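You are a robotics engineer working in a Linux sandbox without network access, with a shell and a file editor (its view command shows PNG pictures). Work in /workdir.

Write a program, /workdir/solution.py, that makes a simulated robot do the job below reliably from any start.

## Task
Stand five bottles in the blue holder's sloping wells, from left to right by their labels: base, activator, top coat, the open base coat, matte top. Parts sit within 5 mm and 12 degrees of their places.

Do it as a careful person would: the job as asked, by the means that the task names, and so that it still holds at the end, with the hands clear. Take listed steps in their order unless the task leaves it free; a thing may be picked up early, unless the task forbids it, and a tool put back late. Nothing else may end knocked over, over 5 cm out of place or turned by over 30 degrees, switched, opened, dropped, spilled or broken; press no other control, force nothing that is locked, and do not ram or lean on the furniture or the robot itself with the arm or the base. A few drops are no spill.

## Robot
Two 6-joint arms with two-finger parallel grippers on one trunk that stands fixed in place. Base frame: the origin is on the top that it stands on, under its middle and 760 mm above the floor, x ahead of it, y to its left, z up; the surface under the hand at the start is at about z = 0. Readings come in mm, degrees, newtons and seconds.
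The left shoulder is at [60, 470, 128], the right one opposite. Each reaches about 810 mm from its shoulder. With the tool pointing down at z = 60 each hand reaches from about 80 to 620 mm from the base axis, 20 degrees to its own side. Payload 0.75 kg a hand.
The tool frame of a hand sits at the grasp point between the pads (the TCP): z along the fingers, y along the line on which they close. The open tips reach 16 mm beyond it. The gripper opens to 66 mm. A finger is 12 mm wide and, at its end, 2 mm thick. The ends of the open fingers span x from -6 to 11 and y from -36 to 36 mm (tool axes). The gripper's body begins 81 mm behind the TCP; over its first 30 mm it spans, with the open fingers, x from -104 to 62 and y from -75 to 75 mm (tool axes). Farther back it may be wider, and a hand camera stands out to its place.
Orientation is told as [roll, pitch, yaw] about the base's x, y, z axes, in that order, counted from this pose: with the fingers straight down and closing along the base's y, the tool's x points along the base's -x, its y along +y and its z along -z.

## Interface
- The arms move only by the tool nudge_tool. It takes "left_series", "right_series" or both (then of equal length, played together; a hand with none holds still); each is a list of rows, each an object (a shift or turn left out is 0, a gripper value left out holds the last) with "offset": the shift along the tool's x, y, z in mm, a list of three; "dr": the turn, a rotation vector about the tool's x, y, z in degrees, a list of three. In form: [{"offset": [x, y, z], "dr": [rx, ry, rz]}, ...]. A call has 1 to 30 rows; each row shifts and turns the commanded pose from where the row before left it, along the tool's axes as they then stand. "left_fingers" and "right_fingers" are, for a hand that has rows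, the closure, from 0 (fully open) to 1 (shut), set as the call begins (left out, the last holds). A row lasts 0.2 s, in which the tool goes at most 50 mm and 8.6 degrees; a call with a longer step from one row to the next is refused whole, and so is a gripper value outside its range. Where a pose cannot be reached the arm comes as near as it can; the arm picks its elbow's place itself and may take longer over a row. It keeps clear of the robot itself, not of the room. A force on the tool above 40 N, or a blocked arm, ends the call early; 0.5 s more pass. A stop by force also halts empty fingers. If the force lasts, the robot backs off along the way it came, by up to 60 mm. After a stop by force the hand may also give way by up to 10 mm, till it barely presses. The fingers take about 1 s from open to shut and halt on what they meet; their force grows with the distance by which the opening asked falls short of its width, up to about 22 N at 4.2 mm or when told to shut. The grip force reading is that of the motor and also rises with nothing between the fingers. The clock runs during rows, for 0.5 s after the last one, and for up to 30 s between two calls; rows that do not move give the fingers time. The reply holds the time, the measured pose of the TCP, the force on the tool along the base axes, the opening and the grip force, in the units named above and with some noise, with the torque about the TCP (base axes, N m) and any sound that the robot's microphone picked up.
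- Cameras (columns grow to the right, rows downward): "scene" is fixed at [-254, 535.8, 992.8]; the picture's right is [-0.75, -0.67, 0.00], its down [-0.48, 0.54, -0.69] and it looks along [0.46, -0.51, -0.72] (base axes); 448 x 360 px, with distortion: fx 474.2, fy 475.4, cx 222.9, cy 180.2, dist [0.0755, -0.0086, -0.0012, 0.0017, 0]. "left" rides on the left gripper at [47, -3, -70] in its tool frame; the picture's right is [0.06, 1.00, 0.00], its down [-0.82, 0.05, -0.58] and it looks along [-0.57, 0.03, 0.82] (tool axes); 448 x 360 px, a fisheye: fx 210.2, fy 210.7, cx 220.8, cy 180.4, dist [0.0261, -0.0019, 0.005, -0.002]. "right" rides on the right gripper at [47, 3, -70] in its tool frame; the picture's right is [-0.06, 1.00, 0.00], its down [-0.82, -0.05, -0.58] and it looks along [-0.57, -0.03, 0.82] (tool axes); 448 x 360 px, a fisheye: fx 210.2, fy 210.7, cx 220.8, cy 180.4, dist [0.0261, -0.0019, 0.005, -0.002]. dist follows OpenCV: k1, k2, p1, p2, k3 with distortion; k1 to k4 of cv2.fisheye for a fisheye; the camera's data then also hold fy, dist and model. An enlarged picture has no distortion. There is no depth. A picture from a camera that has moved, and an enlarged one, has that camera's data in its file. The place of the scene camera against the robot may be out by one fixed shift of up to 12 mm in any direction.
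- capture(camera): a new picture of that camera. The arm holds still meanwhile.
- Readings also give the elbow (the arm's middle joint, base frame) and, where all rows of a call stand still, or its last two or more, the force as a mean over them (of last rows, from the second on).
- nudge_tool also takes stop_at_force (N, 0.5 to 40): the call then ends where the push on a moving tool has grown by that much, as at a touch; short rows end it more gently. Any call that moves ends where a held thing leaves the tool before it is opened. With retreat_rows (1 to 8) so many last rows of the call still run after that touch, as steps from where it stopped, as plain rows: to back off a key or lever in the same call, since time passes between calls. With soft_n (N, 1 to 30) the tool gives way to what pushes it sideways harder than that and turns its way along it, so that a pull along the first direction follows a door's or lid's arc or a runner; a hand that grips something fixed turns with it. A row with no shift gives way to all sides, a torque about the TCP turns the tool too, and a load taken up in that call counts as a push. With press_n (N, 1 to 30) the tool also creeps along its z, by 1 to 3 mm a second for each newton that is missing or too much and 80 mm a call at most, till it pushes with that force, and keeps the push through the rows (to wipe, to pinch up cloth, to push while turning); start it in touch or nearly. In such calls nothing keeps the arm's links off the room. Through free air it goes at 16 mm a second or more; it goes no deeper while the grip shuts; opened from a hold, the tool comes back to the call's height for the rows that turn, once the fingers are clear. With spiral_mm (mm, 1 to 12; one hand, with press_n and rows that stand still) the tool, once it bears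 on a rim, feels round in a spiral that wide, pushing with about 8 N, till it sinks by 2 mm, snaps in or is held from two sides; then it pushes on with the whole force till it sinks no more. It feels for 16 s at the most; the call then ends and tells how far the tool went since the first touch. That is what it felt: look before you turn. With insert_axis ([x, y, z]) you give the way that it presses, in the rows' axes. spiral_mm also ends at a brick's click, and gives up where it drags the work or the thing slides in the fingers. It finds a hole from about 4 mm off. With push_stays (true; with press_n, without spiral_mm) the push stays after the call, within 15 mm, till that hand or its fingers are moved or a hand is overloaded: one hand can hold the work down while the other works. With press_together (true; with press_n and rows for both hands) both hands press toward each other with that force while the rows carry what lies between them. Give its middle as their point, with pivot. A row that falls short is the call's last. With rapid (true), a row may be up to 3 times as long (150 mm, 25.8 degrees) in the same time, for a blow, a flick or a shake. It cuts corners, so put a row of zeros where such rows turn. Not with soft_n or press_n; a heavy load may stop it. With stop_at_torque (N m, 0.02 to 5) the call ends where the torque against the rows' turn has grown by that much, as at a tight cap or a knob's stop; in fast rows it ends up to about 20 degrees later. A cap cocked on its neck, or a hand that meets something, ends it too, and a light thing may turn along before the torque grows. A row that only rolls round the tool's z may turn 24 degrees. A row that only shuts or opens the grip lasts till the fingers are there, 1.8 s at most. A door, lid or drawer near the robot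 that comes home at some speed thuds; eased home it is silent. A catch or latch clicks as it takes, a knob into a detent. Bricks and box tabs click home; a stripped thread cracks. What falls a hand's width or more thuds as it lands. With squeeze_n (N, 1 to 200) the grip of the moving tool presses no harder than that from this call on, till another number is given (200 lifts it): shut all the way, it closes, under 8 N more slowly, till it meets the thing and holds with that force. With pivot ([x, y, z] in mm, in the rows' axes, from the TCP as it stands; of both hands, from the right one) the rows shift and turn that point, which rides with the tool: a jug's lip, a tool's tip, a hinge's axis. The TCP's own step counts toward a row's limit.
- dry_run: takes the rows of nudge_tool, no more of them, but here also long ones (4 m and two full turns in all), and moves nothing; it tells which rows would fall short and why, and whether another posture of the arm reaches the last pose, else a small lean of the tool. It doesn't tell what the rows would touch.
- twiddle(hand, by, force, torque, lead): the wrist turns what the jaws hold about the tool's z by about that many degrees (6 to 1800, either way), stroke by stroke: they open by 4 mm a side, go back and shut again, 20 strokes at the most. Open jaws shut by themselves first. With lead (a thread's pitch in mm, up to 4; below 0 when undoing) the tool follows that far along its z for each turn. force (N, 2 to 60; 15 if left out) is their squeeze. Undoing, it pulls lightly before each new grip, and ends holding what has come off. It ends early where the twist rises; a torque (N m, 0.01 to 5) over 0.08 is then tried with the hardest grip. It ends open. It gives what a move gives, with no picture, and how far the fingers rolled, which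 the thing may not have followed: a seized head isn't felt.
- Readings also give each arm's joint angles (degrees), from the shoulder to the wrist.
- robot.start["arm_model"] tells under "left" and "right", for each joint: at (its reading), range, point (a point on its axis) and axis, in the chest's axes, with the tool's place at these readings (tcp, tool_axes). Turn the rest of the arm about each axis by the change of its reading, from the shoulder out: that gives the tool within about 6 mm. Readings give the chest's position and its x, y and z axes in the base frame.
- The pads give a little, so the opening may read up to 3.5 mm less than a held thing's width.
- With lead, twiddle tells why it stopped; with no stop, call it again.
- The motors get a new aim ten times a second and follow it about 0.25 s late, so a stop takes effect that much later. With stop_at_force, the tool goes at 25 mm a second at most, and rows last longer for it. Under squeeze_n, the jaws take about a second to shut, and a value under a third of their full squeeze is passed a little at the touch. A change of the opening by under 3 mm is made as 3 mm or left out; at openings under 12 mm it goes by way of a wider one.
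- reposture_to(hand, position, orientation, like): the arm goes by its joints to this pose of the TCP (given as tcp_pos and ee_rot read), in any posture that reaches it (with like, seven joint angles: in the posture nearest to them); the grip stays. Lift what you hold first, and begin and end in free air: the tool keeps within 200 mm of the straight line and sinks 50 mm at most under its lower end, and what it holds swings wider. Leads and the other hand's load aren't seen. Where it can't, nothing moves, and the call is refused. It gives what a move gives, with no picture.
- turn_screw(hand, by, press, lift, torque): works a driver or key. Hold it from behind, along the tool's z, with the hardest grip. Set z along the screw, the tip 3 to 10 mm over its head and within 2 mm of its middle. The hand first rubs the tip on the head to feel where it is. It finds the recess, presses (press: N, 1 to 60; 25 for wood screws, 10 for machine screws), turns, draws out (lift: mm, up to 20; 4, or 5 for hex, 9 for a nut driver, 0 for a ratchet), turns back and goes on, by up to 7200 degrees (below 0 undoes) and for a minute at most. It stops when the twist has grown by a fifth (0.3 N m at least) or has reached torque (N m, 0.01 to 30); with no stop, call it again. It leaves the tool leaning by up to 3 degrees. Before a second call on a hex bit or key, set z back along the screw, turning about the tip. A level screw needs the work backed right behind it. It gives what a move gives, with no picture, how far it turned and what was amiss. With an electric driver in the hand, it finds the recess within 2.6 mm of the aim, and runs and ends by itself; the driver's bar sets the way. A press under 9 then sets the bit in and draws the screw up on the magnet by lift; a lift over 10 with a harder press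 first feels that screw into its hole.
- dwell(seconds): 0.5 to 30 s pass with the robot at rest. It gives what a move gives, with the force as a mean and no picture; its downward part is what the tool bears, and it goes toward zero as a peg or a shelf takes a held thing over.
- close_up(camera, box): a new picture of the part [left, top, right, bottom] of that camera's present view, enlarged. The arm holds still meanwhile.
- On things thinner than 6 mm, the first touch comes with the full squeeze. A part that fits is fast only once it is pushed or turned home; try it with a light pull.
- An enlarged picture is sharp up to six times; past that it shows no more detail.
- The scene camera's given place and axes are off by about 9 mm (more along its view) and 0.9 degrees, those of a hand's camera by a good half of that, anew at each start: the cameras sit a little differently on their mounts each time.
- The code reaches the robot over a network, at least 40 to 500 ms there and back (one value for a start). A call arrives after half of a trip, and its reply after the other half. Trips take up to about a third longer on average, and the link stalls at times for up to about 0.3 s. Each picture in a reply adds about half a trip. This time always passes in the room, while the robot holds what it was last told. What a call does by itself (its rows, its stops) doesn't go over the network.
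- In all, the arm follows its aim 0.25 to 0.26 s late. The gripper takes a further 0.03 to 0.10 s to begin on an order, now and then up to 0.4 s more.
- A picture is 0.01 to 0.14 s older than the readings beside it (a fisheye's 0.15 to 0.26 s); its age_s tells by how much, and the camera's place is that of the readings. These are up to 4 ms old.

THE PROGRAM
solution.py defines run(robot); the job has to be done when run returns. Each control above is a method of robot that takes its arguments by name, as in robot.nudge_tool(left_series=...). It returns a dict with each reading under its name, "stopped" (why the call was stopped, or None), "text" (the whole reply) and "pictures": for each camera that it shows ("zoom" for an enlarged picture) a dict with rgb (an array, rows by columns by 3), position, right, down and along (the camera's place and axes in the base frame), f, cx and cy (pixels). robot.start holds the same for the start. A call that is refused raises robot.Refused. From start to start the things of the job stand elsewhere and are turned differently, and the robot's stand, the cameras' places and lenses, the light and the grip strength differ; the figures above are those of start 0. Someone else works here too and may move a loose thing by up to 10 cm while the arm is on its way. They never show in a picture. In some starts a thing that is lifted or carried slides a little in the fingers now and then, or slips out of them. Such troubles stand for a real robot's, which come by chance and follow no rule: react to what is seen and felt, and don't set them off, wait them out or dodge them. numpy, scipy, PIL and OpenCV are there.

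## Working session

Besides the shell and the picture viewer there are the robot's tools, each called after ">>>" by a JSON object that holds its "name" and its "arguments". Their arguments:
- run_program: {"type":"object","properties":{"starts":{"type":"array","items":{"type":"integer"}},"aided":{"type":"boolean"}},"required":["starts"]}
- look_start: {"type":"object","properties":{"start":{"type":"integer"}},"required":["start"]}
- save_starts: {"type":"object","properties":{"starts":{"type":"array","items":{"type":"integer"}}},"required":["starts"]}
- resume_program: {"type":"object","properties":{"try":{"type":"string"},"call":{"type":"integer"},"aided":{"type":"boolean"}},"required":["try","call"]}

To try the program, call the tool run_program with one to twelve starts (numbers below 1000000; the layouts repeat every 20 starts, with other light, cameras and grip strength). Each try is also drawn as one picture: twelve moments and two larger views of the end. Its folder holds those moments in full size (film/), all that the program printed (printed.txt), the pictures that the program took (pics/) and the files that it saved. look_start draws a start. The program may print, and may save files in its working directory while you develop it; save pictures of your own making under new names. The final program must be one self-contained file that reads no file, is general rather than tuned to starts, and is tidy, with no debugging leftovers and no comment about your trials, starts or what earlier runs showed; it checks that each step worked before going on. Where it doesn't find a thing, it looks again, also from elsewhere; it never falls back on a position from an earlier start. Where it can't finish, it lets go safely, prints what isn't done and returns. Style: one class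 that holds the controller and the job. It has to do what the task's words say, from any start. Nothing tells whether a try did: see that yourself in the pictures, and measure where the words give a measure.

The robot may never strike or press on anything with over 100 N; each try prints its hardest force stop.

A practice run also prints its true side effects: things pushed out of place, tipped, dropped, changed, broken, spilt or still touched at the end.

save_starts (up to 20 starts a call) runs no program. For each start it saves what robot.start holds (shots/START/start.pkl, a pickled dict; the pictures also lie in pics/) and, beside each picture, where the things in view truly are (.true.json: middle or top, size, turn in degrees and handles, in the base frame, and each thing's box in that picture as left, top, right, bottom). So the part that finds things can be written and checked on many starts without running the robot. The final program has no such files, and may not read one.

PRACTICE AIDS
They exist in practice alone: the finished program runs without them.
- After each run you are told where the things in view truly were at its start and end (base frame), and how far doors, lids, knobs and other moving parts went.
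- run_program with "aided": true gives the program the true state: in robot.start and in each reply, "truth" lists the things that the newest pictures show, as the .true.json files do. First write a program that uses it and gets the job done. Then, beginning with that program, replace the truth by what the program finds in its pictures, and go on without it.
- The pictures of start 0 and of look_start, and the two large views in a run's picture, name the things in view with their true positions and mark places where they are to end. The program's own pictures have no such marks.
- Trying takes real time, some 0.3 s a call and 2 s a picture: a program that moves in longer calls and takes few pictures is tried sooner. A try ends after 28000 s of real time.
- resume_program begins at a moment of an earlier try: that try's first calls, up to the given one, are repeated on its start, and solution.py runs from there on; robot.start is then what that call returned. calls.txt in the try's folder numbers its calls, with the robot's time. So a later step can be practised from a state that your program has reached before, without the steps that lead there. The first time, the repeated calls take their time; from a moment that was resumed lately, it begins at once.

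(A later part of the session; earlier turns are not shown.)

```bash
cd /workdir && cat body.py
```

```text
# Colour weights whose value rises across each kind of edge, going outward.
TO_BRIGHT, FROM_ORANGE, TO_BLUE = np.array([[1 / 3, 1 / 3, 1 / 3], [-0.7, 0, 0.7], [0, 0.5, 1.2]])


class Trouble(Exception):
    """A step did not work out."""


class BottleRacker:
    def __init__(self, robot):
        self.robot = robot
        self.arms = [self.make_arm(name) for name in ("left", "right")]
        self.holder = None
        self.bottles = {}
        self.take_readings(robot.start)
        for arm in self.arms:
            arm.command = arm.read.copy()
            arm.given_mount = inv(arm.read) @ self.given_pose(robot.start["pictures"][arm.name])
            arm.mount = arm.given_mount.copy()

    # ------------------------------------------------------------------ kinematics

    def make_arm(self, name):
        start = self.robot.start
        model = start["arm_model"][name]
        chest = frame(start["chest position"], np.array(start["chest axes"]).T)
        tool_axes = Rotation.from_matrix(np.array(model["tool_axes"]).T).as_matrix()
        return Record(
            name=name, side=1 if name == "left" else -1, held=None,
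            at=np.array(model["at"])[JOINTS], limits=np.array(model["range"])[JOINTS],
            pivots=apply(chest, np.array(model["point"])[JOINTS]),
            axes=unit(np.array(model["axis"])[JOINTS] @ chest[:3, :3].T),
            tool=chest @ frame(model["tcp"], tool_axes),
            lens=self.make_view(start["pictures"][name], np.eye(4)),
            # Tilt of the real tool against its reading, in axes that turn with the first joint.
            lean=np.zeros(3),
            # How far each joint's command must lead (degrees) to move it up or down against friction.
            lead_up=np.array([0.17, 0.3, 0.55, 0.08, 0.05, 0.2]),
            lead_down=np.array([-0.17, -1.2, -0.35, -0.08, -0.4, -0.2]))

    @staticmethod
    def forward(arm, q):
        """Tool poses (n, 4, 4) and Jacobians (n, 6, 6; per degree) for joint angles (n, 6)."""
        rot, shift = np.tile(np.eye(3), (len(q), 1, 1)), np.zeros((len(q), 3))
        axes, pivots = [], []
        for axis, pivot, by in zip(arm.axes, arm.pivots, (q - arm.at).T):
            axes.append(rot @ axis)
            pivots.append(rot @ pivot + shift)
            rot = rot @ turn(by[:, None] * axis)
            shift = pivots[-1] - rot @ pivot
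        poses = np.tile(np.eye(4), (len(q), 1, 1))
        poses[:, :3, :3], poses[:, :3, 3] = rot @ arm.tool[:3, :3], rot @ arm.tool[:3, 3] + shift
        axes = np.stack(axes, 1)
        linear = np.cross(axes, poses[:, None, :3, 3] - np.stack(pivots, 1)) * np.pi / 180
        return poses, np.concatenate([linear, axes], 2).transpose(0, 2, 1)

    @staticmethod
    def joint_step(jacobians, twists, damping):
        weight = np.array([1, 1, 1, 3.5, 3.5, 3.5])
        j = jacobians * weight[:, None]
        jt = np.swapaxes(j, -1, -2)
        return np.linalg.solve(jt @ j + damping ** 2 * np.eye(6), jt @ (twists * weight)[..., None])[..., 0]

    def inverse(self, arm, poses, seed=None):
        """Joint angles for tool poses, and how far (mm) each pose is missed."""
        poses = np.array(poses)
        q = np.zeros((len(poses), 6)) + (arm.q if seed is None else seed)
        for _ in range(40):
            now, jacobians = self.forward(arm, q)
            error = np.c_[poses[:, :3, 3] - now[:, :3, 3],
                          turn_of(poses[:, :3, :3] @ now[:, :3, :3].transpose(0, 2, 1))]
            miss = np.linalg.norm(error * [1, 1, 1, 3.5, 3.5, 3.5], axis=1)
            if miss.max() < 0.02:
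                break
            step = self.joint_step(jacobians, error, 0.15)
            step *= np.minimum(1, 15 / (abs(step).max(1, keepdims=True) + 1e-9))
            q = np.clip(q + step, *arm.limits.T)
        return q, miss

    def strain(self, arm, poses):
        """0 for an easy pose; 1 and more near a joint's end, a stretched elbow or a straight wrist."""
        ahead = self.inverse(arm, [self.home(arm)], np.array([45, 0, 90, 0, 90, 45]))[0]
        q, miss = self.inverse(arm, [self.as_read(arm, pose) for pose in poses], ahead)
        room = np.minimum(q - arm.limits[:, 0], arm.limits[:, 1] - q).min(1)
        return np.max([(50 - q[:, 2]) / 26, (q[:, 2] - 140) / 18, (45 - q[:, 4]) / 25,
                       (abs(q[:, 3]) - 60) / 30, (20 - room) / 14, miss, 0 * miss], 0)

    @staticmethod
    def lean_at(arm, p):
        offset = p - arm.pivots[0]
        return turn(turn(np.degrees(np.arctan2(offset[1], offset[0])) * Z) @ arm.lean)

    def as_real(self, arm, read):
        return frame(read[:3, 3], self.lean_at(arm, read[:3, 3]) @ read[:3, :3])

    def as_read(self, arm, real):
        return frame(real[:3, 3], self.lean_at(arm, real[:3, 3]).T @ real[:3, :3])

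    def pose_of(self, arm):
        return self.as_real(arm, arm.read)

    @staticmethod
    def pointing(azimuth, pitch):
        """Tool axes: pointing down, then raised by pitch toward azimuth, with the pads upright."""
        return turn(azimuth * Z) @ turn(-pitch * Y) @ TOOL_DOWN

    def home(self, arm):
        return frame([290, 290 * arm.side, 210], TOOL_DOWN)

    # ------------------------------------------------------------------ motion

    def take_readings(self, reply):
        for arm in self.arms:
            rot = Rotation.from_euler("xyz", reply[f"{arm.name}_ee_rot"], degrees=True).as_matrix()
            arm.read = frame(reply[f"{arm.name}_tcp_pos"], rot @ TOOL_DOWN)
            arm.gap = reply[f"{arm.name}_finger_gap"]
            arm.q = self.inverse(arm, [arm.read], np.array(reply[f"{arm.name}_joint angles"])[JOINTS])[0][0]

    def lead_of(self, arm):
        """How far the joints' commands now lie from the joints."""
        return self.joint_step(self.forward(arm, arm.q[None])[1][0], twist(arm.read, arm.command), 0.1)

    def send(self, arm, commands, opening=None):
        """Plays commanded tool poses as rows; False where the robot broke the move off."""
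        rows, poses = [], [arm.command]
        for command in commands:
            last, size = poses[-1], twist(poses[-1], command)
            count = int(max(np.linalg.norm(size[:3]) / 48, np.linalg.norm(size[3:]) / 8.3)) + 1
            poses += [between(last, command, (k + 1) / count) for k in range(count)]
        for a, b in zip(poses, poses[1:]):
            step = inv(a) @ b
            rows.append({"offset": step[:3, 3].tolist(), "dr": turn_of(step[:3, :3]).tolist()})
        for first in range(0, len(rows), 30):
            arguments = {f"{arm.name}_series": rows[first:first + 30]}
            if opening is not None:
                arguments[f"{arm.name}_fingers"] = float(np.clip(1 - opening / 66, 0, 1))
            reply = self.robot.nudge_tool(**arguments)
            self.take_readings(reply)
            arm.command = poses[min(first + 30, len(rows))]
            off = twist(arm.read, arm.command)
            if reply["stopped"] or np.linalg.norm(off[:3]) > 35 or np.linalg.norm(off[3:]) > 6:
                arm.command = arm.read.copy()
                return False
        return True

    def follow(self, arm, path, opening=None):
        """Moves the real tool through the poses, leading each joint by what its friction takes."""
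        path = [self.as_read(arm, pose) for pose in path]
        angles, miss = self.inverse(arm, path)
        if miss.max() > 3:
            raise Trouble(f"the {arm.name} arm cannot reach along its way")
        jacobians = self.forward(arm, angles)[1]
        start, q, lead, way = arm.q, arm.q, self.lead_of(arm), np.zeros(6)
        commands = []
        for pose, goal, jacobian in zip(path, angles, jacobians):
            step = goal - q
            moves = abs(step) > [0.03, 0.06, 0.1, 0.1, 0.1, 0.15]
            lead = np.where(moves, np.where(step > 0, np.maximum(arm.lead_up, lead),
                                            np.minimum(arm.lead_down, lead)), lead)
            q, way = np.where(moves, goal, q), np.where(moves, np.sign(step), way)
            commands.append(twisted(pose, jacobian @ (lead + q - goal)))
            lead = np.clip(lead, arm.lead_down, arm.lead_up)
        if not self.send(arm, commands + commands[-1:], opening):
            return False
        lead, moved = self.lead_of(arm), abs(arm.q - start) > 0.15
        up, down = moved & (way > 0), moved & (way < 0)
        arm.lead_up += 0.7 * (lead - arm.lead_up) * (up | (lead > arm.lead_up))
        arm.lead_down += 0.7 * (lead - arm.lead_down) * (down | (lead < arm.lead_down))
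        band, widest = arm.lead_up - arm.lead_down, np.array([0.8, 2.6, 1.8, 0.6, 1.2, 0.9])
        excess = band - np.clip(band, 0.15 * widest, widest)
        arm.lead_down += excess * (way >= 0)
        arm.lead_up -= excess * (way < 0)
        return True

    @staticmethod
    def eased(size, speed):
        """Shares of a move of this twist at each row, starting and ending gently."""
        seconds = max(np.linalg.norm(size[:3]), 4 * np.linalg.norm(size[3:])) / speed
        count = int(np.ceil(seconds * 7.5)) or 1
        return (1 - np.cos(np.linspace(0, np.pi, count + 1)[1:])) / 2

    def line(self, a, b, speed):
        return [between(a, b, share) for share in self.eased(twist(a, b), speed)]

    def glide(self, arm, *goals, speed=120, opening=None):
        """Straight moves from goal to goal."""
        stops = [self.pose_of(arm), *goals]
        path = [pose for a, b in zip(stops, stops[1:]) for pose in self.line(a, b, speed)]
        if not self.follow(arm, path, opening):
            raise Trouble(f"a move of the {arm.name} arm was stopped")

    def settle(self, arm, goal, within=1.0, speed=60, tries=3):
        for _ in range(tries):
            self.glide(arm, goal, speed=speed)
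            if np.linalg.norm(twist(self.pose_of(arm), goal)[:3]) < within:
                break

    def set_fingers(self, arm, opening):
        self.send(arm, [arm.command] * 6, opening)

    # ------------------------------------------------------------------ pictures

    @staticmethod
    def given_pose(picture):
        axes = np.c_[picture["right"], picture["down"], picture["along"]]
        return frame(picture["position"], Rotation.from_matrix(axes).as_matrix())

    @staticmethod
    def make_view(picture, pose):
        return Record(pose=pose, fx=picture["f"], fy=picture.get("fy", picture["f"]), cx=picture["cx"],
                      cy=picture["cy"], dist=picture["dist"] if picture.get("model") == "fisheye" else None,
                      rgb=blur(picture["rgb"].astype(np.float32), 0.7))

    def look(self, arm, points=None):
        """A picture of the hand's camera: the whole view, or enlarged to hold the points."""
        if points is None:
            picture = self.robot.capture(camera=arm.name)["pictures"][arm.name]
        else:
            arm.lens.pose = self.pose_of(arm) @ arm.mount
            size = np.array(arm.lens.rgb.shape[1::-1])
            uv = np.clip(project(arm.lens, np.array(points)), 0, size)
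            low, high = np.minimum(uv.min(0), size - 30), np.maximum(uv.max(0), 30)
            box = [float(v) for v in (*np.minimum(low, high - 30), *np.maximum(high, low + 30))]
            picture = self.robot.close_up(camera=arm.name, box=box)["pictures"]["zoom"]
        arm.read = self.given_pose(picture) @ inv(arm.given_mount)
        arm.q = self.inverse(arm, [arm.read])[0][0]
        view = self.make_view(picture, self.pose_of(arm) @ arm.mount)
        view.arm = arm
        return view

    @staticmethod
    def around(centre, radius):
        return centre + radius * np.r_[np.eye(3), -np.eye(3)]

    def cover(self, view, bottles=()):
        """Mask of the picture's parts that the fingers and these bottles hide."""
        mask = np.zeros(view.rgb.shape[:2], np.uint8)
        edges = FINGER_EDGES[1:] + [0, view.arm.gap / 2, 0]
        tips, back = edges[[0, 1], [0, 1]], edges[[0, 1], [1, 0]]
        finger = np.r_[FINGER_EDGES[0] + [0, view.arm.gap / 2, 0], tips, tips + 2.2 * (back - tips)]
        solids = [apply(view.pose @ inv(view.arm.mount), finger * [1, side, 1]) for side in (1, -1)]
        for bottle in bottles:
            ring = np.array([turn(a * Z) @ X for a in range(0, 360, 20)])
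            solids += [apply(bottle.pose, np.r_[radius * ring + low * Z, radius * ring + high * Z])
                       for radius, low, high in ((BODY, 0, 38), (9.5, 38, bottle.shape.top))]
        for solid in solids:
            if ((solid - view.pose[:3, 3]) @ view.pose[:3, 2]).min() > 5:
                corners = np.clip(project(view, solid), -9999, 9999).astype(np.int32)
                cv2.fillConvexPoly(mask, cv2.convexHull(corners), 1)
        return cv2.dilate(mask, np.ones((9, 9))).astype(np.float32)

    # ------------------------------------------------------------------ outlines and their fit

    @staticmethod
    def edge(points, along, outward, colours):
        """Rows of an outline: point, direction of the edge, outward direction, colour weights."""
        return np.hstack(np.broadcast_arrays(points, along, outward, colours))

    def finger_outline(self, gap):
        rows = []
        for side in (1, -1):
            for a, b in (FINGER_EDGES + [0, gap / 2, 0]) * [1, side, 1]:
                inside = np.array([0, side * (gap / 2 + 4), 0])
                outward = np.cross(b - a, a - [47, 0, -70])
                rows.append(self.edge(a + np.linspace(0.12, 0.88, 14)[:, None] * (b - a), unit(b - a),
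                                      unit(outward) * np.sign(outward @ (a - inside)), TO_BRIGHT))
        return np.vstack(rows)

    def holder_outline(self, eye):
        """The wells' rims and the edges of the top that face away from the eye."""
        a = np.radians(np.arange(0, 360, 10))
        radial, along = np.c_[np.cos(a), np.sin(a), 0 * a], np.c_[-np.sin(a), np.cos(a), 0 * a]
        rows = [self.edge(well + radial * [*RIM, 0], along, radial, TO_BLUE) for well in WELLS]
        for well in WELLS:
            for outward, direction in zip(radial[::6], along[::6]):
                middle = well + outward * CELL * 3 ** 0.5 / 2
                shared = np.linalg.norm(WELLS - (2 * middle - well), axis=1).min() < 1
                if not shared and unit(eye - middle) @ outward < -0.15:
                    rows.append(self.edge(middle + np.linspace(-11, 11, 8)[:, None] * direction,
                                          direction, outward, TO_BRIGHT))
        return np.vstack(rows)

    def bottle_outline(self, shape, eye):
        """Silhouette and rings of a bottle, in its own frame, as they show from the eye."""
        facing, distance = np.arctan2(eye[1], eye[0]), np.hypot(eye[0], eye[1])

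        def radial(a):
            return np.c_[np.cos(a), np.sin(a), 0 * a]

        def flanks(h, r, slope):
            half = np.arccos(np.clip((r + slope * (eye[2] - h)) / distance, -1, 1))
            return [self.edge(out * r[:, None] + h[:, None] * Z, out * slope[:, None] + Z, out, TO_BRIGHT)
                    for out in (radial(facing + half), radial(facing - half))]

        def ring(h, r, colours, outward=None, middle=0):
            out = radial(facing + np.radians(middle + np.linspace(-65, 65, 22)))
            return self.edge(out * r + h * Z, np.cross(Z, out), out if outward is None else outward, colours)

        def cap(h):
            narrowest, level, flare = shape.waist
            return narrowest + flare * ((h - level) / 15) ** 2, 2 * flare * (h - level) / 225

        h = np.linspace(4, 28, 18)
        rows = flanks(h, BODY + 0 * h, 0 * h) + [ring(shape.band, BODY, FROM_ORANGE, Z)]
        if shape.waist:
            h = np.linspace(48, 68, 12)
            rows += flanks(h, *cap(h))
        if shape is SHAPES["pale"]:
            rows += [ring(2.0, BODY, TO_BRIGHT, -Z), ring(40.7, cap(40.7)[0], TO_BRIGHT, -Z),
                     ring(shape.top, cap(shape.top)[0] - 0.45, TO_BRIGHT, middle=180)]
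        else:
            a = np.radians(np.linspace(5, 35, 5))
            rows += flanks(32.1 + 3.5 * np.sin(a), BODY - 3.5 + 3.5 * np.cos(a), -np.tan(a))
            rows.append(ring(0.8, BODY - 0.3, TO_BRIGHT, -Z))
        return np.vstack(rows)

    @staticmethod
    def in_picture(view, pose, rows, mask):
        """The outline's visible rows, their pixels and their outward normals in the picture."""
        uv, ahead, out = (project(view, apply(pose, rows[:, :3] + 0.05 * by))
                          for by in (0, rows[:, 3:6], rows[:, 6:9]))
        normals = unit((ahead - uv)[:, ::-1] * [1, -1] + 1e-12)
        normals *= np.sign(((out - uv) * normals).sum(1))[:, None]
        shown = sample(mask, uv[None], 1.0)[0] < 0.01
        return rows[shown], uv[shown], normals[shown]

    def fit(self, view, guess, outline, spread, search=0.0, mask=None):
        """Pose of a thing from its edges, and the share of its outline that is borne out.

        outline(eye) gives the rows of edges; spread is the doubt of the guess (mm, degrees);
        search is how far (mm) to look for the thing across the line of sight first.
        """
        mask = np.zeros(view.rgb.shape[:2], np.float32) if mask is None else mask
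        pose, eye = guess, view.pose[:3, 3]
        rows, uv, normals = self.in_picture(view, pose, outline(apply(inv(pose), eye)), mask)
        if len(rows) < 30:
            return guess, 0.0
        centre = apply(pose, rows[:, :3].mean(0))
        depth = (centre - eye) @ view.pose[:3, 2]
        if search:
            reach = search * view.fx / depth
            pitch = max(2.0, reach / 30)
            shifts = np.stack(np.meshgrid(*[np.arange(-reach, reach + 1, pitch)] * 2), -1).reshape(-1, 1, 2)
            image = np.log(blur(view.rgb, pitch * 0.6) + 25)
            rise = sum(side * sample(image, uv + shifts + side * 1.5 * pitch * normals) for side in (1, -1))
            score = np.clip(np.nan_to_num((rise * rows[:, 9:]).sum(2)), -0.2, 0.4).sum(1)
            guess = pose = shifted(pose, view.pose[:3, :2] @ shifts[score.argmax(), 0] * depth / view.fx)
        firmness = np.diag(np.repeat(1 / np.array(spread, float), 3) ** 2)
        for half in (10, 8, 6, 4, 3, 2.5, 2.5):
            rows, uv, normals = self.in_picture(view, pose, outline(apply(inv(pose), eye)), mask)
            if len(rows) < 30:
                return guess, 0.0
            offsets, strength = self.find_edges(view, uv, normals, rows[:, 9:], half)
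            points = apply(pose, rows[:, :3])
            moves = [np.broadcast_to(axis, points.shape) for axis in np.eye(3)]
            moves += [np.cross(axis, points - pose[:3, 3]) * np.pi / 180 for axis in np.eye(3)]
            jacobian = np.stack([((project(view, points + 0.01 * move) - uv) * normals).sum(1) * 100
                                 for move in moves], 1)
            step, scale = np.zeros(6), half / 5
            for soften in (3, 2, 1, 1, 1):
                weights = np.minimum(strength / 15, 1) / (1 + ((offsets - jacobian @ step) / (scale * soften)) ** 2)
                weighted = jacobian.T * weights / (2 * scale) ** 2
                step = np.linalg.solve(weighted @ jacobian + firmness,
                                       weighted @ offsets - firmness @ twist(guess, pose))
            pose = twisted(pose, step)
        return pose, np.mean((abs(offsets - jacobian @ step) < 1.0) & (strength > 3))

    @staticmethod
    def find_edges(view, uv, normals, colours, half):
        """Offset along each normal (pixels) and strength of the clearest edge of the right kind."""
        s = np.arange(-half - 1.5, half + 1.6, 0.5)
        lines = uv[:, None] + s[:, None] * normals[:, None]
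        sideways = normals[:, None, ::-1] * [1.5, -1.5]
        profile = sum(sample(view.rgb, lines + k * sideways) for k in (-1, 0, 1)) / 3
        profile = (profile * colours[:, None]).sum(2)
        rise, s = np.nan_to_num(profile[:, 4:] - profile[:, :-4]), s[2:-2]
        peaks = (rise[:, 1:-1] >= rise[:, :-2]) & (rise[:, 1:-1] > rise[:, 2:])
        best = (rise[:, 1:-1] * peaks / (1 + (s[1:-1] / half) ** 2)).argmax(1)
        index = np.arange(len(uv))
        before, peak, after = (rise[index, best + k] for k in range(3))
        fine = np.clip((before - after) / np.minimum(before - 2 * peak + after, -1e-6), -1, 1) / 4
        return s[best + 1] + fine, np.maximum(peak, 0) * peaks[index, best]

    def calibrate_camera(self, arm):
        """Finds where the camera really sits against the fingertips."""
        view = self.look(arm, apply(self.pose_of(arm), [[0, y, z] for y in (-58, 58) for z in (45, -20)]))
        view.pose = arm.given_mount
        outline = self.finger_outline(arm.gap)
        fits = [self.fit(view, frame(view.pose[:3, 2] * depth), lambda eye: outline, (6, 0.15), search=14)
                for depth in (-16, -8, 0, 8, 16)]
        fingers, share = max(fits, key=lambda fit: fit[1])
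        if share < 0.6:
            raise Trouble(f"the {arm.name} camera does not make out its fingertips")
        arm.mount = inv(fingers) @ arm.given_mount

    def level(self, view, upright):
        """Corrects the arm's lean by a thing that is known to be upright; returns the thing's pose."""
        arm = view.arm
        seen = inv(view.pose) @ upright
        offset = arm.read[:3, 3] - arm.pivots[0]
        arm.lean = arm.lean + turn(-np.degrees(np.arctan2(offset[1], offset[0])) * Z) @ turn_of(swing(upright[:3, 2], Z))
        view.pose = self.pose_of(arm) @ arm.mount
        return view.pose @ seen

    # ------------------------------------------------------------------ measuring

    def well_pose(self, number, height=0.0, back=0.0):
        """Where a bottle's foot is, this high above the rim along the well and this far off its lower wall."""
        return self.holder @ frame(WELLS[number], turn(WELL_SLOPE * Y)) @ frame([-back, 0, height])

    def measure_holder(self, view, search):
        mask = self.cover(view, self.bottles.values())
        pose, share = self.fit(view, self.holder, self.holder_outline, (6, 2), search, mask)
        if share < 0.55 or angle(pose[:3, 2], Z) > 9:
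            return False
        self.holder = self.level(view, pose)
        return True

    def measure_bottle(self, view, bottle, spread, search=0.0):
        """Pose and share of the outline found; a foot that is down in a well is left out."""
        def outline(eye):
            rows = self.bottle_outline(bottle.shape, eye)
            points = apply(inv(self.holder) @ bottle.pose, rows[:, :3])
            return rows[(points[:, 2] > 1) | (np.linalg.norm(points[:, None, :2] - WELLS[:, :2], axis=2).min(1) > 30)]
        return self.fit(view, bottle.pose, outline, spread, search, self.cover(view))

    def bottle_box(self, bottle, margin):
        return np.vstack([self.around(apply(bottle.pose, h * Z), radius + margin)
                          for h, radius in ((6, BODY), (bottle.shape.top - 5, 9))])
```

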